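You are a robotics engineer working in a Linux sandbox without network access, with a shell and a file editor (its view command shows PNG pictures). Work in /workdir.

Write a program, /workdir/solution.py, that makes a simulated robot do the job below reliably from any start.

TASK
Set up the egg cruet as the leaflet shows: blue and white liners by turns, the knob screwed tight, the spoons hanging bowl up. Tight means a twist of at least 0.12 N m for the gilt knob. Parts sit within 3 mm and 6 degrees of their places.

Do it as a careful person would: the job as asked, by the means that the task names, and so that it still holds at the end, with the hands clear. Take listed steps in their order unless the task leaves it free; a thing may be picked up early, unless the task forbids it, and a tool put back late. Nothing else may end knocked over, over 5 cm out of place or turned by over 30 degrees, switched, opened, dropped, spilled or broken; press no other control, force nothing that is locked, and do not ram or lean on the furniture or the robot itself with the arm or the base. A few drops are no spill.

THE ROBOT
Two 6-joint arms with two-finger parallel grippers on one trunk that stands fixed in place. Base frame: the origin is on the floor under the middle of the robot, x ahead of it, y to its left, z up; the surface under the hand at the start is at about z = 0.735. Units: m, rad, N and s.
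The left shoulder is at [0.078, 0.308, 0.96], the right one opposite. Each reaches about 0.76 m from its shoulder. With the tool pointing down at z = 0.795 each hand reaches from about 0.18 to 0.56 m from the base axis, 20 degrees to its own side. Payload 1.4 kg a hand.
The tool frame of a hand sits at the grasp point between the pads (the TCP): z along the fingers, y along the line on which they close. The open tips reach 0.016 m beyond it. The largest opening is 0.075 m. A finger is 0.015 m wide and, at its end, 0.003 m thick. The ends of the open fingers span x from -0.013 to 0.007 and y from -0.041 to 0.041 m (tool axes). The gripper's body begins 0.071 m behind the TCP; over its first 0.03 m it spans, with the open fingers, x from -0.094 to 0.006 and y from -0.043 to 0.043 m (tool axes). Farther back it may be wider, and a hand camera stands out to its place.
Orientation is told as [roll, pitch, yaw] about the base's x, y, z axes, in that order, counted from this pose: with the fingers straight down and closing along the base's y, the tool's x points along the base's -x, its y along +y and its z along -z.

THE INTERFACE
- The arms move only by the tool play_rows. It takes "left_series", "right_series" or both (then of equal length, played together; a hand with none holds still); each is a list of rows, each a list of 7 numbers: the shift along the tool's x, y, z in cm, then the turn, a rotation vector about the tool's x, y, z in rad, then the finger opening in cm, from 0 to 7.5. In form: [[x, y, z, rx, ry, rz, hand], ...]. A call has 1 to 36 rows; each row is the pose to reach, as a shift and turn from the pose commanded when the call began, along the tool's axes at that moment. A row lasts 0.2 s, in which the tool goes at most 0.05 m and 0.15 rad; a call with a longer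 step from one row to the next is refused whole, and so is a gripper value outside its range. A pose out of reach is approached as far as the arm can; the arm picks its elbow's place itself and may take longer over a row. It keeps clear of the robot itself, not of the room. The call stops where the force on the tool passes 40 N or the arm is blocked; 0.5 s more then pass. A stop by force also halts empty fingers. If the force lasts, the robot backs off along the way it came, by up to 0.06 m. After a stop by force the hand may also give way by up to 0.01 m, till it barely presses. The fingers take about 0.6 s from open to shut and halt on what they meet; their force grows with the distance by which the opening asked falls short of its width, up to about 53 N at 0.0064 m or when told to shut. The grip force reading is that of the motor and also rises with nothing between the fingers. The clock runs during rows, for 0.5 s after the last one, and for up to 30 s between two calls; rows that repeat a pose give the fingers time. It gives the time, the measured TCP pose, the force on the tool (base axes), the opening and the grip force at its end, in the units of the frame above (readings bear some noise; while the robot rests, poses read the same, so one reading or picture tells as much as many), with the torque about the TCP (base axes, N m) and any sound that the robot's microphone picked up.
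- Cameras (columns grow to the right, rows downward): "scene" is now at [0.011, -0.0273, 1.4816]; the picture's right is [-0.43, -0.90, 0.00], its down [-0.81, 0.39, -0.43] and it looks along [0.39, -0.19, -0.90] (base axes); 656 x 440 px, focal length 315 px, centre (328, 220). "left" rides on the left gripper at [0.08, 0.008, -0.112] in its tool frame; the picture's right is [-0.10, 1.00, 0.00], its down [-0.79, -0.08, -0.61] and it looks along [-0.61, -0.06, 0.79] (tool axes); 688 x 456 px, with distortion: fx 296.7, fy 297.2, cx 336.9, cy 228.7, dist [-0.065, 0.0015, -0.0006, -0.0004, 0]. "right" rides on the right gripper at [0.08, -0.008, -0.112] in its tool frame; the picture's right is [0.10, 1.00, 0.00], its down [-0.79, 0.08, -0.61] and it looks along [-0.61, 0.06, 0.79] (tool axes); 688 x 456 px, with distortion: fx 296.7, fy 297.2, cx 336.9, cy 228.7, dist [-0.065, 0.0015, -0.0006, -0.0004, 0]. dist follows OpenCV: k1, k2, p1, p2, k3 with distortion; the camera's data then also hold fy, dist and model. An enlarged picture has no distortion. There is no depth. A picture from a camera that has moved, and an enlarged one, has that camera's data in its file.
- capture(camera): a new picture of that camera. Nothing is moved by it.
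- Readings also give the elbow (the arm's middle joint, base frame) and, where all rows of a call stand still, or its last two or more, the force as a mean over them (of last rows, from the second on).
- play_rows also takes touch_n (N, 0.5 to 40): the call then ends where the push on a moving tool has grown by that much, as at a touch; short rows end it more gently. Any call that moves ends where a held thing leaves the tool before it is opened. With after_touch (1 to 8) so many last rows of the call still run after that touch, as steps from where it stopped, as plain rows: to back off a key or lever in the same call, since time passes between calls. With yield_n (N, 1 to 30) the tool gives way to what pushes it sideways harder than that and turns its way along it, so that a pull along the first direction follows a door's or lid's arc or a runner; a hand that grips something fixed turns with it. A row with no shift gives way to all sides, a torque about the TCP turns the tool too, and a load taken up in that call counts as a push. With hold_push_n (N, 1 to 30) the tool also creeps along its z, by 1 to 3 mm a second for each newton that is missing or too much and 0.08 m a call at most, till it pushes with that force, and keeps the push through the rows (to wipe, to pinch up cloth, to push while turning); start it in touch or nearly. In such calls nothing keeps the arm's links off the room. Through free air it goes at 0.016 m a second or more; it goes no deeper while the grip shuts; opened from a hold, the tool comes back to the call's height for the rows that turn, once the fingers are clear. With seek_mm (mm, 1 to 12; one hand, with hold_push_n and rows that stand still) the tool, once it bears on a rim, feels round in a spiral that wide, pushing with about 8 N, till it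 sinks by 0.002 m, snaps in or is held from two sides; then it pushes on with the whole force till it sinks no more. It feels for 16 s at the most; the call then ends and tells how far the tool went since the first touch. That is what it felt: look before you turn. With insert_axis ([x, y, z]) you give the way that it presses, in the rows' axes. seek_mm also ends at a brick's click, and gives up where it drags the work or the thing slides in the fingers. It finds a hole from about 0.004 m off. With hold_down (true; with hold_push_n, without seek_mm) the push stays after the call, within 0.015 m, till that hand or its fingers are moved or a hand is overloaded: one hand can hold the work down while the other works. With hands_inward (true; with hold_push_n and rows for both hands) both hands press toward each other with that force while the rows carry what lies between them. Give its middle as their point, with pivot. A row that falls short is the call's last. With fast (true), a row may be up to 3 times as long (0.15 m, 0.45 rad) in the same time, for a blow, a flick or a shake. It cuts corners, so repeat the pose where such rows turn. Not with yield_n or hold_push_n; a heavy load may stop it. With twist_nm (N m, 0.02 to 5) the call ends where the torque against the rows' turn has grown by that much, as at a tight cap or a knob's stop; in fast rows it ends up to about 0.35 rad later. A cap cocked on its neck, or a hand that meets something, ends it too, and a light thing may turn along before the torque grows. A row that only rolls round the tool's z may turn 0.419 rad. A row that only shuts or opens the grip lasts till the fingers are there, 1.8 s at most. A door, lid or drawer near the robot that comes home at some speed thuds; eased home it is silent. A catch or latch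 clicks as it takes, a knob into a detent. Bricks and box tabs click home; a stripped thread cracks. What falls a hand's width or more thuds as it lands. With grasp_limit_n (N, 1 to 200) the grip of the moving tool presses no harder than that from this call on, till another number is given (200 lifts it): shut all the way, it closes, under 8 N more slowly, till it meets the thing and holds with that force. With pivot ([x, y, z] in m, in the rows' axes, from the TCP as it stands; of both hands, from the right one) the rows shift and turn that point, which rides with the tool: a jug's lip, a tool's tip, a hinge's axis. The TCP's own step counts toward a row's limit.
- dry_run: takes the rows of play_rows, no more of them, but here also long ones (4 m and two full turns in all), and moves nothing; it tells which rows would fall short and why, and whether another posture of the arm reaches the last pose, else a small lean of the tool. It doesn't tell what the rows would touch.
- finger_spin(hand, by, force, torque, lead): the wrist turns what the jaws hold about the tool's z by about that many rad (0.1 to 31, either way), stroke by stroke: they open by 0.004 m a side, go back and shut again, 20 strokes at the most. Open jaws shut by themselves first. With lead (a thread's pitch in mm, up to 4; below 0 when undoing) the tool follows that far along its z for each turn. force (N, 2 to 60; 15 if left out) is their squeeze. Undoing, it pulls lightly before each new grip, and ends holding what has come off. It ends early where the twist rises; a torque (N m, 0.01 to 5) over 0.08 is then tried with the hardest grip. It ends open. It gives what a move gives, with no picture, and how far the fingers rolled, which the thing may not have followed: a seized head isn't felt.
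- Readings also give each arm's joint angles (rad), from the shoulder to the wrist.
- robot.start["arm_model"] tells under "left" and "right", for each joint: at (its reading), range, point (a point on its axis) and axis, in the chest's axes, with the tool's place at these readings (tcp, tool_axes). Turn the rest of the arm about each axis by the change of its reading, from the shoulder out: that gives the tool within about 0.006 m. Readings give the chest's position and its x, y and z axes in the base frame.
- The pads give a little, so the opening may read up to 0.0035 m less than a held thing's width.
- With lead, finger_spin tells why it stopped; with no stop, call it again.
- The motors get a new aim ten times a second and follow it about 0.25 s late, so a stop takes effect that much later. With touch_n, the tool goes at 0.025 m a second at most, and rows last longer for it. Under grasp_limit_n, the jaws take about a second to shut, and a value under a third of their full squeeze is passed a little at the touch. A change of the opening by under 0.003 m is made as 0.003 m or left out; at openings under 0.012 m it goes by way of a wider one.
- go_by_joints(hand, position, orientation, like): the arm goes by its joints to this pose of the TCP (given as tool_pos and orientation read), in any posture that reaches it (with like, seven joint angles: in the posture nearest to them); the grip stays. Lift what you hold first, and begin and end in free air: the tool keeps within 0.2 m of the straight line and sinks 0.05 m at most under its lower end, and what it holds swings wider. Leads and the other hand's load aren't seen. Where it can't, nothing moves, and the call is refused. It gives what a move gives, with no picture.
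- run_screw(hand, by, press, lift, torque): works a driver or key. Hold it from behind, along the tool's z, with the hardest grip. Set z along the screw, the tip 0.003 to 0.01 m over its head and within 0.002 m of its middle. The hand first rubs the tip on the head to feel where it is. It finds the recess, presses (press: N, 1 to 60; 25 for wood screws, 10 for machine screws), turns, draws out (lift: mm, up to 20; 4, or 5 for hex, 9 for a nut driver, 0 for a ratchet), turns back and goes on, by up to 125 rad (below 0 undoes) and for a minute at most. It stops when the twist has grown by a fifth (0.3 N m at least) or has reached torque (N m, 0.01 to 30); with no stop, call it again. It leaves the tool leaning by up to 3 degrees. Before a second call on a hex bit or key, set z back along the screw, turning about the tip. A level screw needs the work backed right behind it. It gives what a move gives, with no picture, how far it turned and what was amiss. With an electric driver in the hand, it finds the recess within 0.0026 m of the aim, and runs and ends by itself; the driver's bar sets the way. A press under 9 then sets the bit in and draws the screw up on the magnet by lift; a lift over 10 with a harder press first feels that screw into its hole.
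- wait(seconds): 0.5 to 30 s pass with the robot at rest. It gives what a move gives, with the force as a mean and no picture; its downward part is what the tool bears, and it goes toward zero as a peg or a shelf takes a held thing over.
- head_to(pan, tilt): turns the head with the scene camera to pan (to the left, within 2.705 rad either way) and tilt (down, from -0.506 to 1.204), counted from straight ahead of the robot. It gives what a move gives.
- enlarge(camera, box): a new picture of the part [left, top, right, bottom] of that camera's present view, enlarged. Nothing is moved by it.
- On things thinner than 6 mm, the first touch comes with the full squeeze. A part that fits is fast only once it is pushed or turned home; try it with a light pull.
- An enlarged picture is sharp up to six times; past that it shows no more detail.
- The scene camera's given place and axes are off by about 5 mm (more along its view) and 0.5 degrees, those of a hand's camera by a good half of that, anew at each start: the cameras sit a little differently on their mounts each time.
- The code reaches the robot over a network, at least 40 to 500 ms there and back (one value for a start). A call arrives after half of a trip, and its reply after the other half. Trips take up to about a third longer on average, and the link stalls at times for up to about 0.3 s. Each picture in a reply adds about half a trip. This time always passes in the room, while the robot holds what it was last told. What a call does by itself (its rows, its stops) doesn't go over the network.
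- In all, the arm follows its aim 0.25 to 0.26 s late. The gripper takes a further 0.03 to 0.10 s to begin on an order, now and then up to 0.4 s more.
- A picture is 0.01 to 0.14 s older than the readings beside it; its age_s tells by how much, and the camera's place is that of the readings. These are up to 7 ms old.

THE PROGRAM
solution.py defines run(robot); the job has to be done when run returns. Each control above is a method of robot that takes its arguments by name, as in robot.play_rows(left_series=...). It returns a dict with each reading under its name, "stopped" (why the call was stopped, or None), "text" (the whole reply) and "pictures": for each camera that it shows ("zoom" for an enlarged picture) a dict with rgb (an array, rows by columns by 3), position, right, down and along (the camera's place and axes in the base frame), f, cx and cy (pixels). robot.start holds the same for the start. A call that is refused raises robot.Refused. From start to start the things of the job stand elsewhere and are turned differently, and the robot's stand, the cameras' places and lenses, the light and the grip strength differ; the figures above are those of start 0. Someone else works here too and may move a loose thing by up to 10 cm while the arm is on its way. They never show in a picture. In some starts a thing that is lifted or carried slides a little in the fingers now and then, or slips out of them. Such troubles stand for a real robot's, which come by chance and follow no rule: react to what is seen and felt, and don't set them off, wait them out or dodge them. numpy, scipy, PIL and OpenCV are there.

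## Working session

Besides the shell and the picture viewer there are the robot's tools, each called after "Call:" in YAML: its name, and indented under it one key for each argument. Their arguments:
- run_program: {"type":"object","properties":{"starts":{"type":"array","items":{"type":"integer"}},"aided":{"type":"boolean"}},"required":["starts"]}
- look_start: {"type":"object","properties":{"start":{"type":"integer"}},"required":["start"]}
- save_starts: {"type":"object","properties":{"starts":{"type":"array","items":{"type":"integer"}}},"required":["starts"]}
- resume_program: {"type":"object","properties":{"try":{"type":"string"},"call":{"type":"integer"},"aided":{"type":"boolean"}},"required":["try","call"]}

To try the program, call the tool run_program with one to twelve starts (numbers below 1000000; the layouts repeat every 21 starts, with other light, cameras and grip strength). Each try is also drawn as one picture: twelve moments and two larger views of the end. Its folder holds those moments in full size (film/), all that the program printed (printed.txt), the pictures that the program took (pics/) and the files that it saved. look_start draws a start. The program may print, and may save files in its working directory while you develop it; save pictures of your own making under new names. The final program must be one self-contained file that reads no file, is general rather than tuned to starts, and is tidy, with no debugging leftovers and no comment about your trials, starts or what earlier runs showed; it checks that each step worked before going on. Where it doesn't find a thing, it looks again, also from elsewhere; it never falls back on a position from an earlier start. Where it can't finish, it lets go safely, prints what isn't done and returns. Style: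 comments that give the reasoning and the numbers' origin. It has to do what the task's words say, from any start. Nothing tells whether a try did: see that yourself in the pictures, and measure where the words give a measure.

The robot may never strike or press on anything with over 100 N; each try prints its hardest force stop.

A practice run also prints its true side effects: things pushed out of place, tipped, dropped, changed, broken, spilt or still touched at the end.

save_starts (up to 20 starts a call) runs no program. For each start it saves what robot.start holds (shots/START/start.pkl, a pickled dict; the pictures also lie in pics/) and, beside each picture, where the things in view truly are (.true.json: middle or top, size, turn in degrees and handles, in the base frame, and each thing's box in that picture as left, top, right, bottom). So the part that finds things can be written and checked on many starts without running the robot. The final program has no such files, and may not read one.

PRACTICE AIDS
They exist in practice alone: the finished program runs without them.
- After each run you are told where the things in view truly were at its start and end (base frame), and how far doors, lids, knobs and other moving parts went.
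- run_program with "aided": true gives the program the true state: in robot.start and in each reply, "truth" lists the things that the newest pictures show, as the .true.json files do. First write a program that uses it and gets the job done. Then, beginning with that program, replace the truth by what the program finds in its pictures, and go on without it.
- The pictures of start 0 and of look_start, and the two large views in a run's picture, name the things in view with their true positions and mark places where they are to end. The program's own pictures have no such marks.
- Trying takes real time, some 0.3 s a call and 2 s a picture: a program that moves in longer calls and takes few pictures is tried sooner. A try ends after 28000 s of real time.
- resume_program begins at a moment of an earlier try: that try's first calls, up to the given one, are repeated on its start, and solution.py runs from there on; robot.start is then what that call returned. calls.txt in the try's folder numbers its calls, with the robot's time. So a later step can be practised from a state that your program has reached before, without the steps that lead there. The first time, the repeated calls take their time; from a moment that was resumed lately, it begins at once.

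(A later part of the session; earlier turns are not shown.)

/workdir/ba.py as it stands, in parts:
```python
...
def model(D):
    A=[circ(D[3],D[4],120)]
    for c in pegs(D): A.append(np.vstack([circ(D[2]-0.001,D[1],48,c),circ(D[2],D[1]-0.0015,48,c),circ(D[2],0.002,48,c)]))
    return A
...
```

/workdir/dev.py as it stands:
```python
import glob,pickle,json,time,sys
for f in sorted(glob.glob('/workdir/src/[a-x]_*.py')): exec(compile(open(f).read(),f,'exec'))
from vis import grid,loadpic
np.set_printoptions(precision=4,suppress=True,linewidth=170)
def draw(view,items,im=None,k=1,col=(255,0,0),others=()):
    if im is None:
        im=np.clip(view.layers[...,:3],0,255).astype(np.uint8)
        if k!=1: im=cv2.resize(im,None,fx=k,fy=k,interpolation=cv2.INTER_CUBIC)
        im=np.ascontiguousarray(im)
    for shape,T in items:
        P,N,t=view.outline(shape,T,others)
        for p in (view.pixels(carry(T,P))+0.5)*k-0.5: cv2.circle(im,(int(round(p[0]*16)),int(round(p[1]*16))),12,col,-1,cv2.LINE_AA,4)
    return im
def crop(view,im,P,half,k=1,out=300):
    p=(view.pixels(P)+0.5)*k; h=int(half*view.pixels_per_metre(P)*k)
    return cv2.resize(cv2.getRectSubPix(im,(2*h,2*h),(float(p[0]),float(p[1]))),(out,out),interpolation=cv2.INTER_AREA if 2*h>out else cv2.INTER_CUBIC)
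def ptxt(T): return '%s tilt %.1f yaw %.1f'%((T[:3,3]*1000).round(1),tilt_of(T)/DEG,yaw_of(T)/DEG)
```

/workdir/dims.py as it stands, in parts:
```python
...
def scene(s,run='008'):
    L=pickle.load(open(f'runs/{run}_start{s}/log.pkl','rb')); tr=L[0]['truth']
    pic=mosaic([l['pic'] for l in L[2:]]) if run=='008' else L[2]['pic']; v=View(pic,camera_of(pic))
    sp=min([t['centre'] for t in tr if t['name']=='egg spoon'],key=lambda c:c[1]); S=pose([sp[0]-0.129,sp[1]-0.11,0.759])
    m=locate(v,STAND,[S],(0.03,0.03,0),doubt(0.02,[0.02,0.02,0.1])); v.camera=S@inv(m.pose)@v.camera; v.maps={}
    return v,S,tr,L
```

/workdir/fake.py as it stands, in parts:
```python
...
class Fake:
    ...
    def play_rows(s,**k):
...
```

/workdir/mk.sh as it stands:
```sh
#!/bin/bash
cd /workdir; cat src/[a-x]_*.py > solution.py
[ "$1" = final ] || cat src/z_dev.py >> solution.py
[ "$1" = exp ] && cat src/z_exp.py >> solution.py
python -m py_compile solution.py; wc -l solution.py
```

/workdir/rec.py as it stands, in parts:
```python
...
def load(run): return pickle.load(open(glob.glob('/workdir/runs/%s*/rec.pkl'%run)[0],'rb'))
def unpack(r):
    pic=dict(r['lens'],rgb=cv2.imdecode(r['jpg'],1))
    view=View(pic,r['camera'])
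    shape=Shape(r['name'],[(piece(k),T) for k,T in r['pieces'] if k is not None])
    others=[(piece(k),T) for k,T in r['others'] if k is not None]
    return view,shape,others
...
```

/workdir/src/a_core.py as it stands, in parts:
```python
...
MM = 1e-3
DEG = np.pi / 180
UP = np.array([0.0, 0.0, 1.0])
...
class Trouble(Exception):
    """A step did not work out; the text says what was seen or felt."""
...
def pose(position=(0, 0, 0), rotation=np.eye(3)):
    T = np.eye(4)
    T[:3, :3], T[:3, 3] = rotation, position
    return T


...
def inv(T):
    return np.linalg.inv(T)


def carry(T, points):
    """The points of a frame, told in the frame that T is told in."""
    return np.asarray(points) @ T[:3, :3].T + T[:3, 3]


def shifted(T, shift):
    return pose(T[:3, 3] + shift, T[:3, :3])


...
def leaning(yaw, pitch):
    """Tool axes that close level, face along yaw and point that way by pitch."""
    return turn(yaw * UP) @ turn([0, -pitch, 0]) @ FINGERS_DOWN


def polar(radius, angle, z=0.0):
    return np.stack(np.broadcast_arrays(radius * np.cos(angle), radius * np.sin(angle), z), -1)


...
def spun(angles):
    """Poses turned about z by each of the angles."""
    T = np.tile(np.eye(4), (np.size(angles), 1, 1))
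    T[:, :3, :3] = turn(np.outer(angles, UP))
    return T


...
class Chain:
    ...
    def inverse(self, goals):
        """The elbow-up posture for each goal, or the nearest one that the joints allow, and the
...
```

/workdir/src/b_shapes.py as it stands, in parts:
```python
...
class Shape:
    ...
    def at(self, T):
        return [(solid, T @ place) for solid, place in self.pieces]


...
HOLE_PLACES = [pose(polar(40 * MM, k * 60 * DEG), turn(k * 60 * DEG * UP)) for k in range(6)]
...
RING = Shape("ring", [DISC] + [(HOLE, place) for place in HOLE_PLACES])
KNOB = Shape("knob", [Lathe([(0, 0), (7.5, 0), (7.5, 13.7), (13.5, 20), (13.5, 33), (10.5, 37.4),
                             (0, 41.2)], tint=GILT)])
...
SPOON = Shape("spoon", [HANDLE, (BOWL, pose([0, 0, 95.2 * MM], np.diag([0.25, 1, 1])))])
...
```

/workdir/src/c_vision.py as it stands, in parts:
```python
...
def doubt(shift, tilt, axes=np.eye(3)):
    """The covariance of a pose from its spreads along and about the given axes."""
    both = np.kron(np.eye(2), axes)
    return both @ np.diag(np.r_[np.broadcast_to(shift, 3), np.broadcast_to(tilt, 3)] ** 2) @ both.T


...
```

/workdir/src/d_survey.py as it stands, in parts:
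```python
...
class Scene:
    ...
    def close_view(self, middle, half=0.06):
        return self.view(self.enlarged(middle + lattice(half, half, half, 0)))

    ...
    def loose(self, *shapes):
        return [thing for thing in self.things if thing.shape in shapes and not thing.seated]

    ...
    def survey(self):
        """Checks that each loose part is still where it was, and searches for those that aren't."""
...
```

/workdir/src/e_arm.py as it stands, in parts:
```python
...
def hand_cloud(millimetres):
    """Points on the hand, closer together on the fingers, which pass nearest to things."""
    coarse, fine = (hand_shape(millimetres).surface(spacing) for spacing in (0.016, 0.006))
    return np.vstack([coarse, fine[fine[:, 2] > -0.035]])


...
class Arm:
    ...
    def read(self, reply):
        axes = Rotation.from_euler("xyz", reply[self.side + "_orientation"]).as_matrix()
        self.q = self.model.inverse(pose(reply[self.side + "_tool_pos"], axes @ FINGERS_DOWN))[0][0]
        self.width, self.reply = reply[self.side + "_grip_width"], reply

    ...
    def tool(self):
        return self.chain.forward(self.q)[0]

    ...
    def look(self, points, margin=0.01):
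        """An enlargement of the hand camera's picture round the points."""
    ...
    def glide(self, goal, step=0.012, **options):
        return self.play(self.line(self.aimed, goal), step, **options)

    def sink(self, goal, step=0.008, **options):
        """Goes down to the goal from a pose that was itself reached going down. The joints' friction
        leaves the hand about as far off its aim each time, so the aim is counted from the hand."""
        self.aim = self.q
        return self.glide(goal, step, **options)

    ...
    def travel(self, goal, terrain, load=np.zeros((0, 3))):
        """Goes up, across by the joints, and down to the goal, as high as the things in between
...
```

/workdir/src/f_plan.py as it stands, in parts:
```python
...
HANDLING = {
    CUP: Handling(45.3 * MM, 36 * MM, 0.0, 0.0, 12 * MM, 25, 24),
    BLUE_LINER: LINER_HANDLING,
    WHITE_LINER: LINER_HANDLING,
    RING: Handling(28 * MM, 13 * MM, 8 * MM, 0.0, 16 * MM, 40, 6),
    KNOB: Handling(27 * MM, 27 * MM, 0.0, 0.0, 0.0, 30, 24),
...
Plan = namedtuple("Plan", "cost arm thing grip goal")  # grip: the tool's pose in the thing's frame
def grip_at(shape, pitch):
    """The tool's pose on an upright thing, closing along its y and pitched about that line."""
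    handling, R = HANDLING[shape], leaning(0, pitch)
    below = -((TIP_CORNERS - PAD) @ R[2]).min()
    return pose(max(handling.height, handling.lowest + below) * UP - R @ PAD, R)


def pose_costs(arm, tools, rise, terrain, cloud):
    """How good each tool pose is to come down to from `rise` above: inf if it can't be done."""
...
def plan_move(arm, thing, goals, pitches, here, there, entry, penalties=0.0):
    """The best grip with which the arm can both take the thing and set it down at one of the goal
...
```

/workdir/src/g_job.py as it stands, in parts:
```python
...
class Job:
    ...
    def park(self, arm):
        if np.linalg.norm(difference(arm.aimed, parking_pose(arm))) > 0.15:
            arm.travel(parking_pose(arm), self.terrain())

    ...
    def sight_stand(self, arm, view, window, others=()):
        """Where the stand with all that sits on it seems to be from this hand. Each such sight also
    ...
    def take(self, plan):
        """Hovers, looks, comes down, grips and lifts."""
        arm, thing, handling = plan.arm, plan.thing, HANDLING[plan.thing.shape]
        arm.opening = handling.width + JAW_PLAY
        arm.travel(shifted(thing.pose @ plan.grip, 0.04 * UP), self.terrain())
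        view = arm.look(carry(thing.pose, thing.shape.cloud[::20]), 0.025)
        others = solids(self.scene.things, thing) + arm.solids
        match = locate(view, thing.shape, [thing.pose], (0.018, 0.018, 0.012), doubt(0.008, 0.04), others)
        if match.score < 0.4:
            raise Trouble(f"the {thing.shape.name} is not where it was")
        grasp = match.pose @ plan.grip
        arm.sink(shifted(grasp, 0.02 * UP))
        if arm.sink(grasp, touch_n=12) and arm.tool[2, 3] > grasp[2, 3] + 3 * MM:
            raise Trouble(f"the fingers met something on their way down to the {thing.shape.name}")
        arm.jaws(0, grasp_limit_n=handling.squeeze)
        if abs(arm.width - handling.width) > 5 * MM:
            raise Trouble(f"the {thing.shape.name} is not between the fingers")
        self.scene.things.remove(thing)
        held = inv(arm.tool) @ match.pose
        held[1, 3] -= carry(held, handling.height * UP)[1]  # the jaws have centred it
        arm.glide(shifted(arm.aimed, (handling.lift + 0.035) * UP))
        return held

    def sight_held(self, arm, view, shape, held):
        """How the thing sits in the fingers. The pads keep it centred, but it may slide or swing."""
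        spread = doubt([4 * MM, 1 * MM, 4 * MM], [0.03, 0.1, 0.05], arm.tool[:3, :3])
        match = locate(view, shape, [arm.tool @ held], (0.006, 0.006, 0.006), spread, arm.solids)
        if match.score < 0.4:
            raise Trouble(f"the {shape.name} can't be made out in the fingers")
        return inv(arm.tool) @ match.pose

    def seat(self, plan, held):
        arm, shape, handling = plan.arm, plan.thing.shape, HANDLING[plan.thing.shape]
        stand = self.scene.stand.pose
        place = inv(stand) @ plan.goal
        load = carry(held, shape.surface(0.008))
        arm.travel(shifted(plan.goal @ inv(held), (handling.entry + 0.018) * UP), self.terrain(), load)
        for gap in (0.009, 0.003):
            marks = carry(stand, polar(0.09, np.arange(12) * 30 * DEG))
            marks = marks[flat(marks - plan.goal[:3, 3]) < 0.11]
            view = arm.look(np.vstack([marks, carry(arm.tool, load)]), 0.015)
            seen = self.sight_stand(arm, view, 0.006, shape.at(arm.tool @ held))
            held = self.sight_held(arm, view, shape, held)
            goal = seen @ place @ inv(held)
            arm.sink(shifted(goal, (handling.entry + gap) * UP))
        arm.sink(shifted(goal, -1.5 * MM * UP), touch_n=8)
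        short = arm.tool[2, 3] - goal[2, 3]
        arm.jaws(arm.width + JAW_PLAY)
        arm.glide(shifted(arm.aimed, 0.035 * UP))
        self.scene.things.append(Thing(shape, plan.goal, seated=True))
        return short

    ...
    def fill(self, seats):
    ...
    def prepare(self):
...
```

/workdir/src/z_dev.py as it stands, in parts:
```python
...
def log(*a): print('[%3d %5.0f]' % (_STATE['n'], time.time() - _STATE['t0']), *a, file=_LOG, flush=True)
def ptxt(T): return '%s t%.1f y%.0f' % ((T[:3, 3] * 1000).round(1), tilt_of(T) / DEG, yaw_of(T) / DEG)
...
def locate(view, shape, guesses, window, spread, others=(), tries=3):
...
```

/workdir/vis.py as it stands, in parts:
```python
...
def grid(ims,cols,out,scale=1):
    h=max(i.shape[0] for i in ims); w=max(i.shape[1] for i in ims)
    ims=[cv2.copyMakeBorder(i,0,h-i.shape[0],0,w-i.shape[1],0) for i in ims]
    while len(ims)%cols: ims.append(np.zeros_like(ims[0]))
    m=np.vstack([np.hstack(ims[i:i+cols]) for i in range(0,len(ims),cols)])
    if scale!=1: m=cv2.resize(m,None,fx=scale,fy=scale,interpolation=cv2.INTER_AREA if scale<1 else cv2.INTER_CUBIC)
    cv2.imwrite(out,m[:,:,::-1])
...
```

View /workdir/pics/r.png

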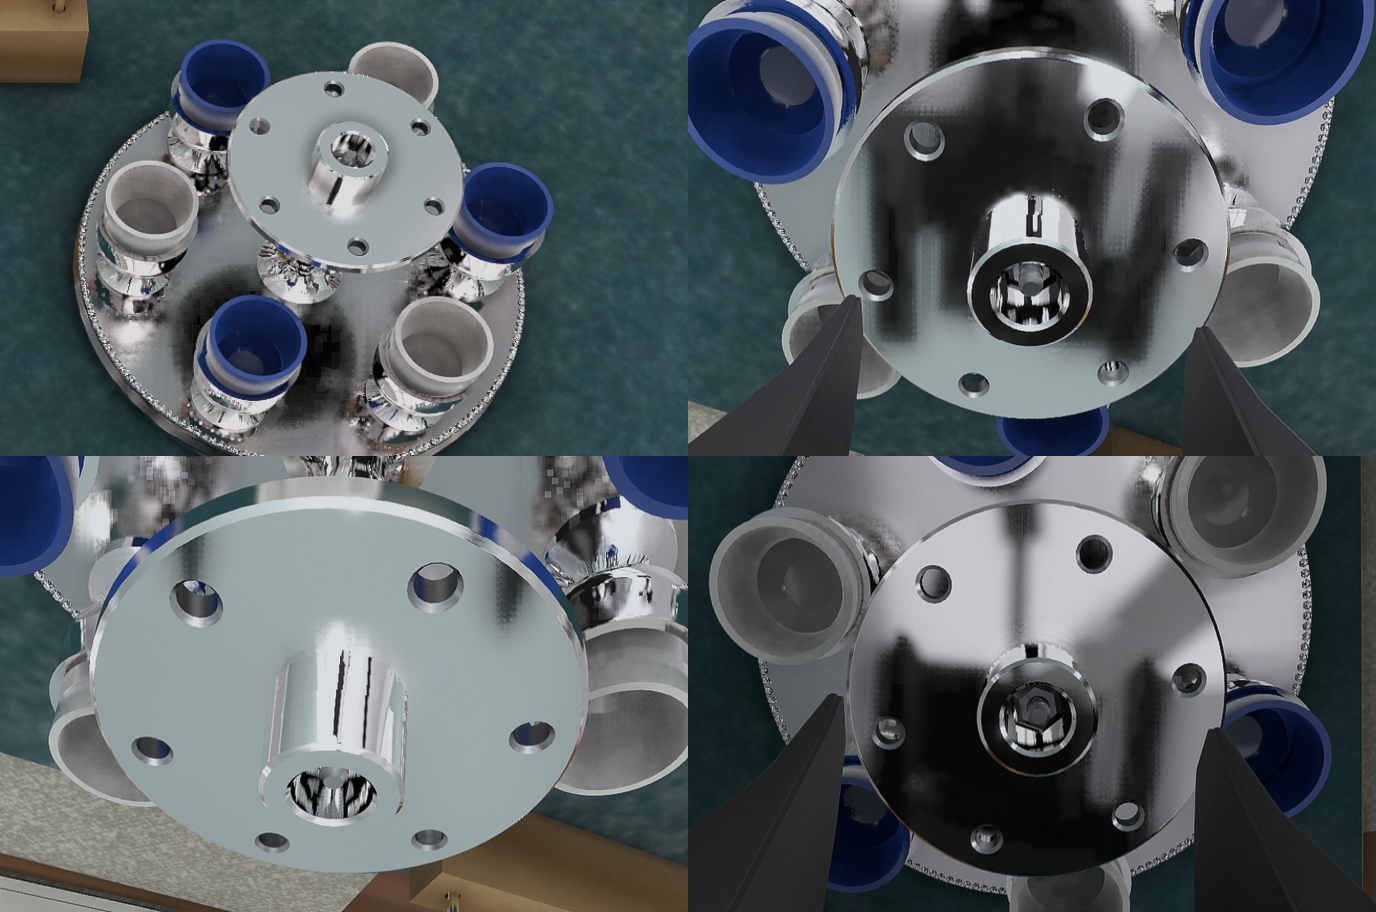

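```bash
cd /workdir && cat > src/z_exp.py <<'EOF'
def experiment(robot):
    job=Job(robot); job.prepare()
    job.fill([(RING, pose(0.084 * UP))])
    S=job.scene.stand.pose; arm=job.arms[1]
    knob=job.scene.loose(KNOB)[0]
    seat=shifted(S,0.097*UP)
    terrain=job.terrain(knob); there=job.terrain(knob,job.scene.stand,job.scene.things[-1])
    plan=plan_move(arm,knob,seat@spun(np.arange(24)*15*DEG),np.arange(-75,76,5)*DEG,terrain,there,0.008)
    HANDLING[KNOB]=HANDLING[KNOB]._replace(entry=0.008)
    job.seat(plan,job.take(plan))
    v=arm.look(carry(S,polar(0.05,np.arange(12)*30*DEG,0.12)))
    k=locate(v,KNOB,[seat],(0.006,)*3,doubt(0.005,0.05),arm.solids)
    bearing=np.arctan2(*(S[:3,3]-arm.model.points[0])[1::-1])
    grip=pose([0,0,0.028],leaning(bearing,0)); arm.opening=0.041
    arm.travel(shifted(seat@grip,0.035*UP),job.terrain())
    v=arm.look(carry(S,polar(0.09,np.arange(12)*30*DEG,0.06)))
    kn=job.scene.things.pop()
    seen=job.sight_stand(arm,v,0.006,KNOB.at(kn.pose))
    k=locate(v,KNOB,[seat],(0.006,)*3,doubt(0.005,0.05),arm.solids)
    log('NOTE knob on stand',ptxt(inv(seen)@k.pose))
    goal=pose(k.pose[:3,3])@grip
    arm.sink(shifted(goal,0.015*UP),0.004); arm.sink(goal,0.004)
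    for i in range(4):
        r=robot.finger_spin(hand='right',by=15,force=15,torque=0.2,lead=1); arm.read(r); arm.aim=arm.q
        log('NOTE spin',r['stopped'],ptxt(arm.tool),arm.width); log(r['text'])
        v=arm.look(carry(S,polar(0.09,np.arange(12)*30*DEG,0.06)))
        seen=job.sight_stand(arm,v,0.006,KNOB.at(kn.pose))
        k=locate(v,KNOB,[k.pose],(0.006,)*3,doubt(0.005,0.05),arm.solids)
        log('NOTE knob on stand',ptxt(inv(seen)@k.pose))
        if r['stopped']: break
    job.scene.things.append(kn)
    arm.glide(shifted(arm.aimed,0.04*UP)); job.park(arm)
    job.scene.close_view(job.scene.stand.pose[:3,3]+0.05*UP,0.11)
    for i in range(3):
        job.scene.survey()
        spoon=job.scene.loose(SPOON)[0]; seat=S@shifted(HOLE_PLACES[i],0.016*UP)
        yaw=(0,45,75)[i]*DEG
        for pitch in range(10,60,5):
            grip=spun([yaw])[0]@grip_at(SPOON,pitch*DEG)
            if arm.chain.inverse(shifted(spoon.pose@grip,0.085*UP))[1]>0.003: break
        goals=seat@spun(np.arange(24)*15*DEG)
        c=pose_costs(arm,goals@grip,0.09,job.terrain(),hand_cloud(36))
        plan=Plan(c.min(),arm,spoon,grip,goals[np.argmin(c)])
        held=job.take(plan)
        v=arm.look(carry(arm.tool@held,SPOON.cloud),0.005); job.sight_held(arm,v,SPOON,held)
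        job.seat(plan,held)
        job.park(arm)
    job.scene.close_view(job.scene.stand.pose[:3,3]+0.05*UP,0.11)
EOF
python - <<'EOF'
p='/workdir/src/g_job.py'; s=open(p).read()
s=s.replace("if abs(arm.width - handling.width) > 5 * MM:","if abs(arm.width - handling.width) > 5 * MM and thing.shape is not SPOON:")
s=s.replace("(handling.lift + 0.035) * UP))\n        return","(handling.lift + 0.03) * UP), 0.006)\n        return")
s=s.replace("arm.sink(shifted(goal, (handling.entry + gap) * UP))","arm.sink(shifted(goal, (handling.entry + gap) * UP), 0.003)")
s=s.replace("        if match.score < 0.4:\n            raise Trouble(f\"the {shape.name} can't be made out","        if match.score < 0.2:\n            raise Trouble(f\"the {shape.name} can't be made out")
open(p,'w').write(s)
EOF
./mk.sh exp
```

```text
1350 solution.py
```

Call:
run_program:
  starts: [4]

```text
start 4: the program ran to its end; ended at 329 s after 146 calls; force stops 0; side effects: none; picture: runs/017_start4/film.png
truly, at the start (base frame, m): silver egg cup middle [0.335, -0.033, 0.764], turned -90.0 degrees; blue china liner middle [0.459, -0.011, 0.76], turned 91.0 degrees; silver egg cup middle [0.424, -0.369, 0.764], turned -65.0 degrees; white china liner middle [0.431, 0.092, 0.76], turned 55.0 degrees; silver egg cup middle [0.357, 0.079, 0.764], turned 155.0 degrees; blue china liner middle [0.486, 0.163, 0.76], turned -5.0 degrees; silver egg cup middle [0.406, -0.461, 0.764], turned 129.0 degrees; white china liner middle [0.507, -0.35, 0.76], turned 147.0 degrees; silver egg cup middle [0.361, 0.168, 0.764], turned -31.0 degrees; blue china liner middle [0.485, -0.473, 0.76], turned 127.0 degrees; silver egg cup middle [0.335, -0.537, 0.764], turned -90.0 degrees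; white china liner middle [0.425, -0.537, 0.76], turned -90.0 degrees; spoon ring middle [0.629, -0.471, 0.75], turned 22.0 degrees; egg spoon middle [0.549, -0.093, 0.798], turned -90.0 degrees; egg spoon middle [0.549, -0.043, 0.798], turned -90.0 degrees; egg spoon middle [0.549, 0.007, 0.798], turned -90.0 degrees
truly, at the end (base frame, m): silver egg cup middle [0.335, -0.033, 0.764], turned -90.0 degrees; blue china liner middle [0.459, -0.011, 0.76], turned 91.0 degrees; silver egg cup middle [0.424, -0.369, 0.764], turned -65.0 degrees; white china liner middle [0.431, 0.092, 0.76], turned 55.0 degrees; silver egg cup middle [0.357, 0.079, 0.764], turned 155.0 degrees; blue china liner middle [0.486, 0.163, 0.76], turned -5.0 degrees; silver egg cup middle [0.406, -0.461, 0.764], turned 129.0 degrees; white china liner middle [0.507, -0.35, 0.76], turned 147.0 degrees; silver egg cup middle [0.361, 0.168, 0.764], turned -31.0 degrees; blue china liner middle [0.485, -0.473, 0.76], turned 127.0 degrees; silver egg cup middle [0.335, -0.537, 0.764], turned -90.0 degrees; white china liner middle [0.425, -0.537, 0.76], turned -90.0 degrees; spoon ring middle [0.42, -0.203, 0.852], turned 26.0 degrees; egg spoon middle [0.514, -0.184, 0.765], turned -73.0 degrees; egg spoon middle [0.442, -0.169, 0.832], turned -137.0 degrees; egg spoon middle [0.4, -0.078, 0.748], turned -92.0 degrees
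```

```bash
cd /workdir && sed -n '/TAKE knob/,$p' runs/017_start4/log.txt | grep -v '^ \+\(File\|[a-z~^]\)\|^\(left\|chest\|head\|right_[jeo]\)' | cut -c1-330 | head -90
```

```text
[ 64    91] TAKE knob right cost 0.09 [ 537.8 -534.4  746. ] t3.1 y0 pitch 25 -> [ 422.4 -205.3  861.8] t0.0 y60
[ 65    92]   travel r err [ 8.   2.9 12.1] [ 0.2 -2.1  0. ] F [0.7, -0.1, 1.5] w 42.2 
[ 66    93]   #40 knob 0.53 [-2.5  1.6  5.6] [-0.9 -1.4 -0. ]
[ 67    93]   glide r err [ 0.5  1.4 -2.3] [0.1 0.5 0.1] F [0.9, 0.0, 0.4] w 42.2 
[ 68    94]   glide r err [-1.4  0.9  1.3] [-0.2 -0.1 -0.1] F [-0.2, 0.7, 0.0] w 42.2 
[ 69    94]   jaws w 26.5 f 27.7 F [-0.5, -0.4, 0.1]
[ 70    96]   glide r err [-4.2  1.8 -9.8] [0.2 1.  0.2] F [0.6, -0.5, -1.3] w 26.5 
[ 71    97]   travel r err [-2.4  0.2 -3.2] [-0.4  0.2 -0.1] F [-1.5, -0.9, -0.3] w 26.5 
[ 72    98]   #41 cruet 0.70 [0.4 0.7 0.2] [ 0.1 -0.2  0.4]
[ 72    98]   #42 knob 0.51 [ 1.6  0.  -1.2] [ 1.5 -3.5 -0.1]
[ 73    99]   glide r err [-0.8 -0.9 -0.9] [ 0.3 -0.1 -0.1] F [-4.6, -1.3, -1.3] w 26.5 
[ 74   100]   #43 cruet 0.70 [ 0.1 -0.5 -0.1] [0.1 0.  0. ]
[ 74   100]   #44 knob 0.55 [-0.1 -0.   0. ] [-0.   0.1  0. ]
[ 75   100]   glide r err [-0.4 -0.4  1.3] [0.  0.3 0.1] F [-1.0, -0.8, 0.5] w 26.5 
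[ 76   101]   glide r err [ 1.7 -0.4  0.3] [0.2 0.2 0.2] F [-2.8, 0.2, 0.1] w 26.5 
[ 77   101]   jaws w 40.5 f 0.0 F [0.3, 0.6, -0.2]
[ 78   102]   glide r err [ 1.5  0.2 -2.1] [-0.3 -0.1  0. ] F [-1.3, -0.8, -0.2] w 40.5 
[ 78   102] SEATED -0.0012416489370384864
[ 79   102]   #45 knob 0.51 [-3.3 -0.5  2.6] [-0.9  2.9 -0. ]
[ 80   103]   travel r err [1.9 0.5 3.2] [ 0.1 -0.9  0.2] F [0.2, -0.2, 1.2] w 40.5 
[ 81   104]   #46 cruet 0.75 [-0.3  0.1 -0.4] [0.1 0.3 0.1]
[ 81   104]   #47 knob 0.50 [-1.1 -0.9  1. ] [-0.7  1.2  0. ]
[ 81   104] NOTE knob on stand [-1.3 -0.8 98.3] t1.3 y-0
[ 82   105]   glide r err [-1.   0.3 -2.3] [-0.1  0.3 -0.2] F [6.0, 1.0, 0.8] w 40.5 
[ 83   105]   glide r err [ 1.5 -0.4  1.9] [-0.  -0.   0.1] F [0.3, 0.5, -0.1] w 40.5 
[ 84   142]    TEXT finger_spin time_s: 214.4
right_tool_pos: [0.4256, -0.203, 0.9152]
[ 84   142] NOTE spin the grip shut on nothing [ 423.8 -204.1  917.6] t179.6 y74 0.0
[ 84   142] time_s: 214.4
right_tool_pos: [0.4256, -0.203, 0.9152]
right_force: [-0.9, 0.5, 0.9]
right_mean force: [-0.26, 0.01, 1.13]
right_torque: [-0.07, -0.04, -0.01]
right_grip_width: 0.0
right_grasp_force: 44.3
fingers rolled: 2.286
strokes: 3
stopped: the grip shut on nothing
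[ 85   143]   #48 cruet 0.76 [-1.9 -0.6 -0. ] [0.2 0.3 0.7]
[ 85   143]   #49 knob 0.43 [0.  1.4 0.1] [ 0.3 -0.2 -0. ]
[ 85   143] NOTE knob on stand [-0.2  1.4 98. ] t1.1 y-1
[ 86   145]   glide r err [-0.9 -0.2 -6.4] [ 0.   0.9 -0.1] F [-0.4, 0.0, -1.9] w 41.5 
[ 87   147]   travel r err [-5.5  2.4 -0.4] [-0.1  0.5 -0.9] F [0.6, -1.2, 1.7] w 41.5 
[ 91   149] SURVEY missing {} new 
[ 91   149] TAKE spoon right cost 0.30 [553.6 -96.  748.3] t0.8 y-0 pitch 20 -> [ 462.4 -205.6  780.8] t0.0 y-0
[ 92   152]   travel r err [-0.5 -3.1 -6.4] [-0.2  0.9 -0.7] F [4.2, 1.3, 0.6] w 36.4 
[ 93   153]   #50 spoon 0.58 [2.4 0.5 2.3] [-0.  -1.5  0.2]
[ 94   153]   glide r err [ 1.8 -0.1 -1.1] [ 0.2  0.  -0.3] F [3.5, 1.1, -0.4] w 36.4 
[ 95   154]   glide r err [-0.2  0.6  1. ] [ 0.2 -0.3  0.2] F [1.1, -0.5, -0.4] w 36.4 
[ 96   155]   jaws w 20.7 f 12.8 F [-2.3, -1.6, -0.9]
[ 97   157]   glide r err [0.1 1.  4.6] [-0.1 -0.5  0.1] F [-8.5, -4.5, -2.9] w 20.7 
[ 98   158]   #51 spoon 0.60 [ 2.4 -0.1  1. ] [ 0.1 -2.7  0.2]
[ 99   160]   travel r err [-0.6  2.2 -1.5] [-0.2 -0.1  0.3] F [-1.0, -1.2, 0.1] w 20.7 
[100   161]   #52 cruet 0.69 [ 2.4  0.2 -1.4] [ 0.  -0.1  0.2]
[100   161]   #53 spoon 0.66 [ 1.5 -0.6  1.9] [-0.3 -2.9  0.2]
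[101   163]   glide r err [-0.1  0.9  3.5] [-0.2 -0.6  0.2] F [-2.5, 0.4, -1.1] w 20.7 
[102   164]   #54 cruet 0.68 [ 1.8 -0.8 -1.5] [ 0.1 -0.   0.5]
[102   164]   #55 spoon 0.64 [ 0.3 -0.  -0.7] [-0.   0.4 -0.2]
[103   165]   glide r err [-0.4 -1.6  1.4] [ 0.4  0.3 -0.1] F [-0.3, 0.6, -0.4] w 20.7 
[104   167]    TEXT play_rows ["stopped in row 3 (right hand): the force on the tool changed by as much as was asked; the commanded pose now lies on the row's line, as far along as the tool got"]
[104   167]   glide r err [ 7.7 -0.8 78.2] [ 0.8 -1.8 -0.2] F [4.1, 1.6, 1.5] w 20.7 stopped in row 3 (right hand): the force on the tool changed by as much as was asked; the commanded pose now lies on the row's line, as far along as the tool got
[105   168]    TEXT play_rows ['heard: thud']
[105   168]   jaws w 34.7 f 0.2 F [0.5, 0.8, 0.5]
[106   169]   glide r err [-3.  -0.9 -0.7] [-0.1  0.4 -0. ] F [1.4, 1.2, -0.6] w 34.7 
[106   169] SEATED 0.07666786450336716
[107   171]   travel r err [-1.6 -0.6  5. ] [-0.1  1.   0.2] F [0.0, -1.1, 0.3] w 34.7 
[110   173] SURVEY missing {} new 
[110   173] TAKE spoon right cost 1.39 [554.  -46.  748.4] t0.8 y-0 pitch 25 -> [ 442.7 -170.8  780.8] t0.0 y-0
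[111   175]   travel r err [-3.4 -1.8 -2.5] [-0.1  0.9 -0.4] F [-8.1, -4.8, -0.3] w 34.7 
[112   176]   #56 spoon 0.50 [-1.1 -1.6  3. ] [-2.5 -0.3  0.9]
[113   177]   glide r err [2.1 0.2 0.5] [ 0.3  0.1 -0.2] F [-3.0, -1.8, -0.9] w 34.7 
[114   177]   glide r err [-1.9 -0.4 -4.5] [-0.2  0.1  0.2] F [0.5, -0.3, -0.6] w 34.7 
[115   180]   jaws w 4.4 f 17.9 F [6.7, 3.4, 1.4]
[116   183]   glide r err [-0.9  0.8  0.8] [-0.4 -0.5  0.2] F [-2.1, -0.6, -0.1] w 4.4 
[117   183]   #57 spoon 0.54 [ 7.7  7.9 -4.8] [ 2.3 -1.7 -0.2]
[118   185]   travel r err [-2.5  1.2 -2.2] [-0.8 -0.1  0.3] F [1.4, -0.5, 0.6] w 4.4 
[119   186]   #58 cruet 0.72 [ 0.3 -0.2  0.7] [ 0.   0.2 -2.2]
[119   186]   #59 spoon 0.63 [ 4.   3.1 -0.2] [ 1.8 -1.9  0.1]
[120   187]   glide r err [1.1 0.8 2.7] [ 0.5 -0.3  0.4] F [-0.4, 0.8, 0.1] w 4.4 
[121   189]   #60 cruet 0.74 [ 0.  -0.2  0.4] [-0.   0.2 -2.1]
[121   189]   #61 spoon 0.60 [-1.9 -2.   2. ] [-0.2  0.2  0.1]
[122   190]   glide r err [ 0.9 -1.5 -0. ] [-0.   0.2 -0.2] F [-0.3, -0.5, 0.1] w 4.4 
[123   194]   glide r err [-0.6 -0.6  3.3] [-0.   0.1 -0.2] F [0.3, -0.2, 2.7] w 4.4 
[124   195]   jaws w 18.4 f 0.1 F [1.5, -0.1, 1.3]
[125   195]   glide r err [-0.7  0.3 -5.6] [-0.1  0.4 -0.3] F [0.3, 0.0, -1.1] w 18.4 
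[125   195] SEATED 0.001757717478007348
[126   198]   travel r err [-1.1  1.4  0.3] [-0.2 -0.2  0.1] F [0.3, -0.4, 1.4] w 18.4 
[129   200] SURVEY missing {} new 
[129   200] TAKE spoon right cost 0.40 [554.3   4.  748.4] t0.8 y-0 pitch 35 -> [ 402.7 -170.5  780.8] t0.0 y-120
[130   203]   travel r err [ 0.9 -2.  -7.9] [-0.4  0.9 -0.5] F [5.0, 2.3, 1.7] w 36.4 
```

```bash
cd /workdir && sed -n '/^\[ 84.*time_s: 214.4$/,/^\[ 85/p' runs/017_start4/log.txt | tail -22 | cut -c1-200; sed -n 82,86p runs/017_start4/calls.txt; python rec.py 017_start4 40 44 47 49
```

```text
left_mean force: [-0.04, -0.05, 0.12]
left_torque: [0.01, -0.03, -0.03]
left_grip_width: 0.0751
left_grasp_force: 0.0
left_joint angles: [-1.332, -0.073, 0.0, 1.941, 1.127, 1.59, -0.021]
left_elbow: [0.0601, 0.3011, 1.2233]
right_tool_pos: [0.4256, -0.203, 0.9152]
right_orientation: [0.004, 0.047, -1.915]
right_force: [-0.9, 0.5, 0.9]
right_mean force: [-0.26, 0.01, 1.13]
right_torque: [-0.07, -0.04, -0.01]
right_grip_width: 0.0
right_grasp_force: 44.3
right_joint angles: [0.138, 0.321, 0.0, 1.719, 1.077, 1.531, 2.053]
right_elbow: [0.1622, -0.2859, 1.21]
chest position: [0.0001, -0.0001, 0.96]
chest axes: [[1.0, 0.0, 0.0], [0.0, 1.0, 0.0], [0.0, 0.0, 1.0]]
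head pan, tilt: [-0.002, 1.051]
fingers rolled: 2.286
strokes: 3
stopped: the grip shut on nothing
[ 85   143]   #48 cruet 0.76 [-1.9 -0.6 -0. ] [0.2 0.3 0.7]
82 142.4 s play_rows
83 144.2 s play_rows
84 214.4 s finger_spin
85 214.5 s enlarge
86 216.7 s play_rows
```

View /workdir/pics/r.png

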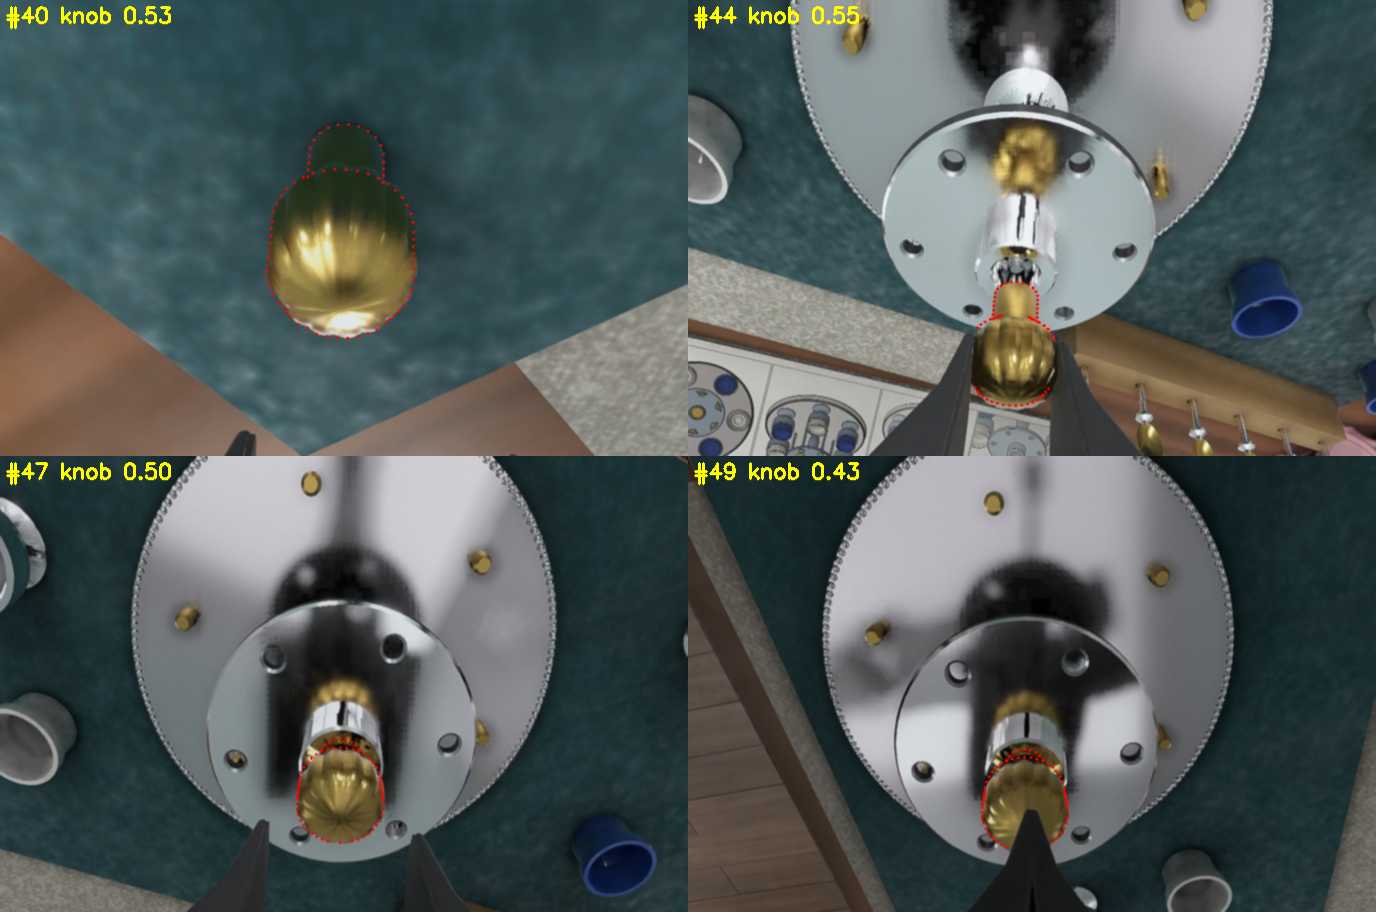

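```bash
cd /workdir && cat > src/z_exp.py <<'EOF'
def experiment(robot):
    def show(tag,r): log(tag,r['time_s'],r['right_tool_pos'],r['right_orientation'],r['right_force'],r['right_torque'],r['right_grip_width'],r['right_grasp_force'],r['right_joint angles'][-1],r.get('fingers rolled'),r.get('strokes'),r['stopped'])
    show('start',robot.start); log([k for k in robot.start])
    show('wait',robot.wait(seconds=2))
    show('shut',robot.play_rows(right_series=[[0,0,0,0,0,0,0]],grasp_limit_n=15))
    show('open',robot.play_rows(right_series=[[0,0,0,0,0,0,3.5]]))
    for k in (dict(by=0.5),dict(by=0.5),dict(by=0.5,lead=1),dict(by=0.5,lead=1,torque=0.2),dict(by=2.0),dict(by=2.0,lead=1)):
        show(str(k),robot.finger_spin(hand='right',**k))
EOF
sed -i "s/if extra or name == 'finger_spin': log.*/if extra: log('   TEXT', name, extra)/" src/z_dev.py; ./mk.sh exp
```

```text
1310 solution.py
```

Call:
resume_program:
  try: "runs/017_start4"
  call: 83

```text
start 4: the program ran to its end; ended at 390 s after 9 calls; force stops 0; side effects: none; picture: runs/018_start4/film.png
truly, at the start (base frame, m): silver egg cup middle [0.335, -0.033, 0.764], turned -90.0 degrees; blue china liner middle [0.459, -0.011, 0.76], turned 91.0 degrees; silver egg cup middle [0.424, -0.369, 0.764], turned -65.0 degrees; white china liner middle [0.431, 0.092, 0.76], turned 55.0 degrees; silver egg cup middle [0.357, 0.079, 0.764], turned 155.0 degrees; blue china liner middle [0.486, 0.163, 0.76], turned -5.0 degrees; silver egg cup middle [0.406, -0.461, 0.764], turned 129.0 degrees; white china liner middle [0.507, -0.35, 0.76], turned 147.0 degrees; silver egg cup middle [0.361, 0.168, 0.764], turned -31.0 degrees; blue china liner middle [0.485, -0.473, 0.76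], turned 127.0 degrees; silver egg cup middle [0.335, -0.537, 0.764], turned -90.0 degrees; white china liner middle [0.425, -0.537, 0.76], turned -90.0 degrees; spoon ring middle [0.629, -0.471, 0.75], turned 22.0 degrees; egg spoon middle [0.549, -0.093, 0.798], turned -90.0 degrees; egg spoon middle [0.549, -0.043, 0.798], turned -90.0 degrees; egg spoon middle [0.549, 0.007, 0.798], turned -90.0 degrees
truly, at the end (base frame, m): silver egg cup middle [0.335, -0.033, 0.764], turned -90.0 degrees; blue china liner middle [0.459, -0.011, 0.76], turned 91.0 degrees; silver egg cup middle [0.424, -0.369, 0.764], turned -65.0 degrees; white china liner middle [0.431, 0.092, 0.76], turned 55.0 degrees; silver egg cup middle [0.357, 0.079, 0.764], turned 155.0 degrees; blue china liner middle [0.486, 0.163, 0.76], turned -5.0 degrees; silver egg cup middle [0.406, -0.461, 0.764], turned 129.0 degrees; white china liner middle [0.507, -0.35, 0.76], turned 147.0 degrees; silver egg cup middle [0.361, 0.168, 0.764], turned -31.0 degrees; blue china liner middle [0.485, -0.473, 0.76], turned 127.0 degrees; silver egg cup middle [0.335, -0.537, 0.764], turned -90.0 degrees; white china liner middle [0.425, -0.537, 0.76], turned -90.0 degrees; spoon ring middle [0.42, -0.203, 0.852], turned 36.0 degrees; egg spoon middle [0.549, -0.093, 0.798], turned -90.0 degrees; egg spoon middle [0.549, -0.043, 0.798], turned -90.0 degrees; egg spoon middle [0.549, 0.007, 0.798], turned -90.0 degrees
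```

```bash
cd /workdir && cut -c1-330 runs/018*/log.txt
```

```text
[  0    59] start 144.2 [0.4199, -0.201, 0.8868] [0.037, -0.031, 0.199] [-0.9, 0.7, -0.3] [0.02, 0.01, -0.01] 0.0405 0.0 0.049 None None None
[  0    59] ['stopped', 'text', 'time_s', 'left_tool_pos', 'left_orientation', 'left_force', 'left_torque', 'left_grip_width', 'left_grasp_force', 'left_joint angles', 'left_elbow', 'right_tool_pos', 'right_orientation', 'right_force', 'right_torque', 'right_grip_width', 'right_grasp_force', 'right_joint angles', 'right_elbow', 
[  1    59] wait 146.7 [0.4199, -0.201, 0.8868] [0.037, -0.031, 0.199] [0.5, 0.3, 0.7] [0.03, 0.01, 0.05] 0.0405 0.0 0.049 None None None
[  2    60] shut 148.5 [0.4198, -0.2012, 0.8852] [0.039, -0.03, 0.199] [-1.2, 1.1, -0.4] [-0.01, -0.02, -0.03] 0.0265 16.2 0.045 None None None
[  3    61] open 149.3 [0.4198, -0.2011, 0.8849] [0.039, -0.03, 0.201] [0.7, 1.1, 0.7] [-0.01, -0.03, -0.02] 0.0347 0.0 0.045 None None None
[  4    66] {'by': 0.5} 154.7 [0.4196, -0.2013, 0.8836] [0.043, -0.005, -0.295] [0.9, 1.0, 0.8] [-0.03, 0.0, 0.05] 0.0415 0.1 0.492 0.506 1 None
[  5    71] {'by': 0.5} 160.4 [0.4213, -0.2008, 0.8853] [0.043, 0.01, -0.792] [0.8, -0.3, 1.2] [-0.05, 0.0, 0.0] 0.0415 0.1 0.949 0.506 1 None
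[  6    77] {'by': 0.5, 'lead': 1} 166.5 [0.4207, -0.2014, 0.8837] [0.03, 0.035, -1.295] [1.2, -0.4, -0.2] [-0.02, 0.01, -0.01] 0.0415 0.0 1.429 0.506 1 None
[  7   116] {'by': 0.5, 'lead': 1, 'torque': 0.2} 239.2 [0.4225, -0.2035, 0.8805] [0.005, 0.056, -1.916] [0.9, 1.1, -0.3] [0.06, 0.01, -0.03] 0.0751 0.0 2.053 0.227 3 None
[  8   152] {'by': 2.0} 314.1 [0.4246, -0.2072, 0.8777] [-0.005, 0.056, -1.932] [-0.2, -0.6, -0.7] [0.01, 0.02, -0.01] 0.0748 0.1 2.056 0.052 3 None
[  9   195] {'by': 2.0, 'lead': 1} 390.2 [0.4217, -0.208, 0.8701] [-0.025, 0.072, -1.942] [-0.1, -0.2, 0.2] [0.01, 0.04, 0.03] 0.0751 0.1 2.054 0.052 3 None
[  9   195] END
```

```bash
cd /workdir && sed -n '/^\[130/,$p' runs/017_start4/log.txt | cut -c1-140 | head -20; python rec.py 017_start4 50 51 55 57 61 62 63 65 67
```

```text
[130   203]   travel r err [ 0.9 -2.  -7.9] [-0.4  0.9 -0.5] F [5.0, 2.3, 1.7] w 36.4 
[131   204]   #62 spoon 0.42 [2.3 6.7 0. ] [-0.4 -1.8  2.1]
[132   204]   glide r err [ 0.2 -1.1  1.1] [ 0.2 -0.1 -0.1] F [-8.4, -3.8, -1.1] w 36.4 
[133   205]   glide r err [-0.1  2.4  5.7] [ 0.3 -0.6  0.4] F [-5.1, -2.4, 0.3] w 36.4 
[134   206]   jaws w 4.4 f 14.2 F [-1.3, -0.4, -0.1]
[135   209]   glide r err [-1.8  1.5  6.6] [ 0.3 -0.9  0.3] F [-2.9, -1.7, -0.2] w 4.4 
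[136   210]   #63 spoon 0.62 [ 2.1 10.7 -5.4] [ 1.3 -0.5  0.9]
[137   214]   travel r err [-1.1  0.8  1.6] [ 0.1 -0.3  0.6] F [0.3, 0.4, -0.3] w 4.4 
[138   215]   #64 cruet 0.72 [-0.6 -0.6  0.8] [ 0.2  0.3 -0.8]
[138   215]   #65 spoon 0.61 [ 4.8 -3.7 -3.1] [-0.4 -1.  -0.2]
[139   216]   glide r err [0.  0.3 0.9] [-0.1 -0.5  0. ] F [-1.1, -0.7, 0.8] w 4.4 
[140   217]   #66 cruet 0.71 [-0.8 -0.1  0.4] [ 0.2  0.3 -0.6]
[140   217]   #67 spoon 0.48 [-0.2 -0.1  1.9] [-1.8 -0.8  0.9]
[141   219]   glide r err [ 0.6  2.6 -1.3] [ 0.2  0.1 -0.1] F [-0.9, -0.7, 0.1] w 4.4 
[142   224]   glide r err [-0.5  3.5  1.9] [0.8 0.1 0.2] F [-0.3, 0.9, 0.4] w 4.4 
[143   225]   jaws w 18.4 f 0.0 F [0.4, 0.9, 0.7]
[144   226]   glide r err [-0.7  0.7 -4.5] [0.1 0.5 0.1] F [0.3, 0.1, -0.9] w 18.4 
[144   226] SEATED 0.000379671219502109
[145   228]   travel r err [-0.3 -0.   1.9] [0.1 0.1 0. ] F [-0.6, 1.6, -0.9] w 18.4 
[146   229] END
```

View /workdir/pics/r.png

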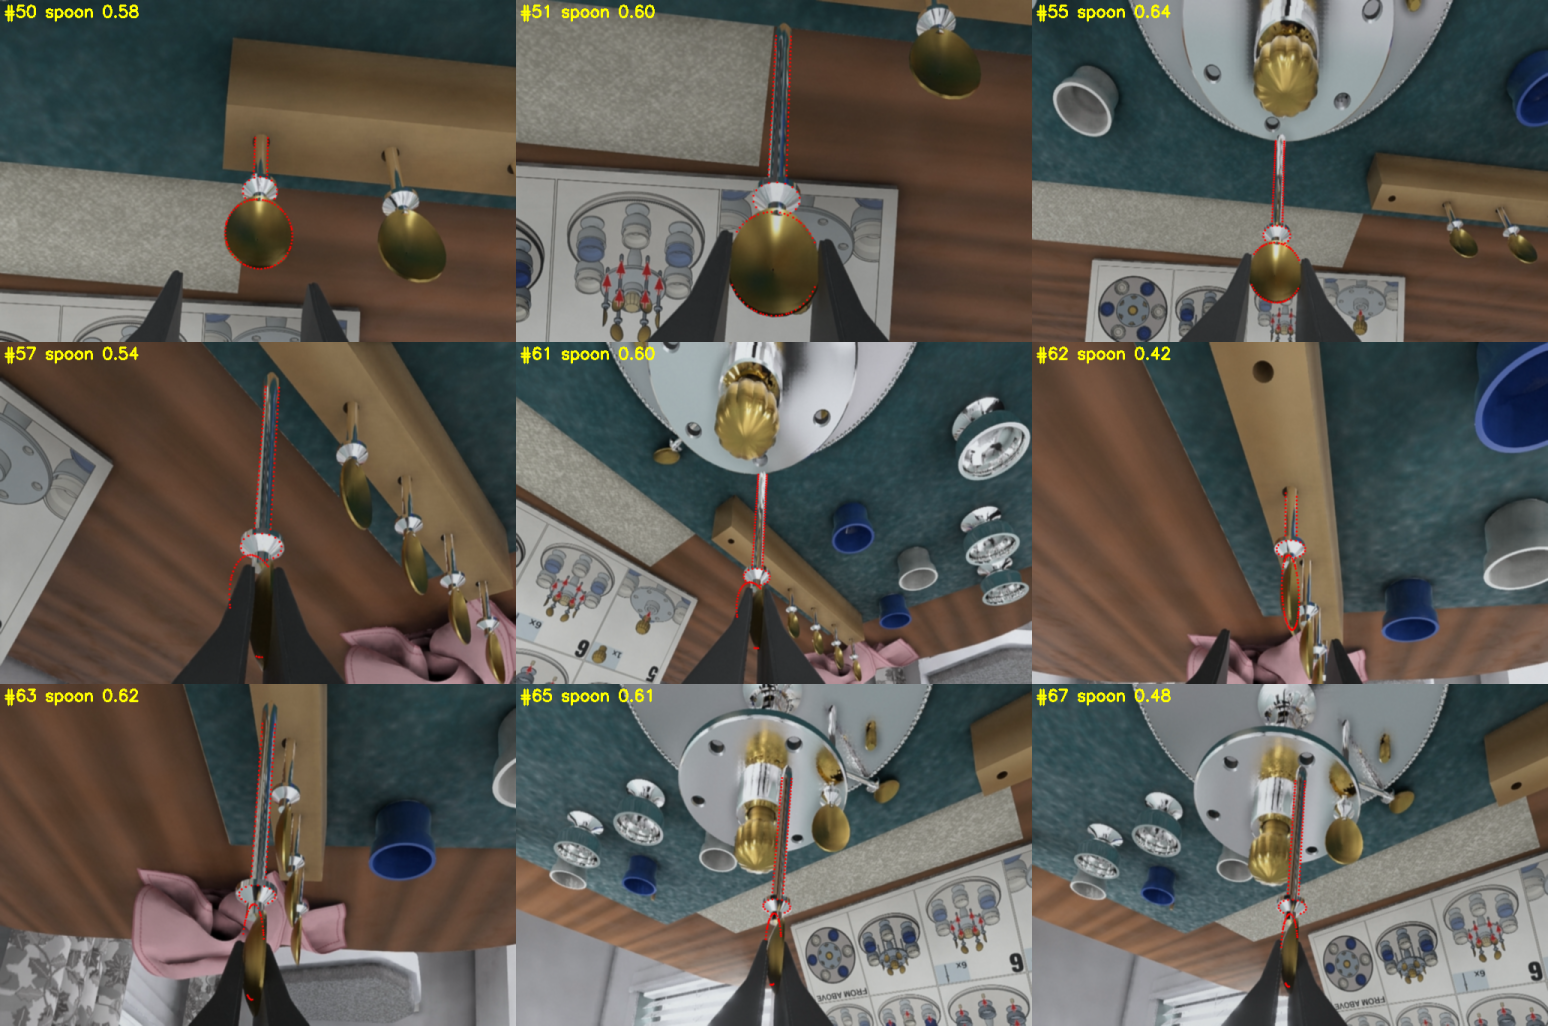

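```bash
cd /workdir && cat > t3.py <<'EOF'
from dev import *
import rec
R=rec.load('017_start4'); ims=[]
for k in (51,57,63,65):
    v,sh,ot=rec.unpack(R[k]); im=np.ascontiguousarray(cv2.imdecode(R[k]['jpg'],1))
    for z,h in ((0.001,0.010),(0.078,0.014)):
        ims.append(crop(v,im,carry(R[k]['pose'],[0,0,z]),h,1,330))
grid(ims[0::2]+ims[1::2],4,'pics/r.png')
EOF
python t3.py
```

```text
(no output)
```

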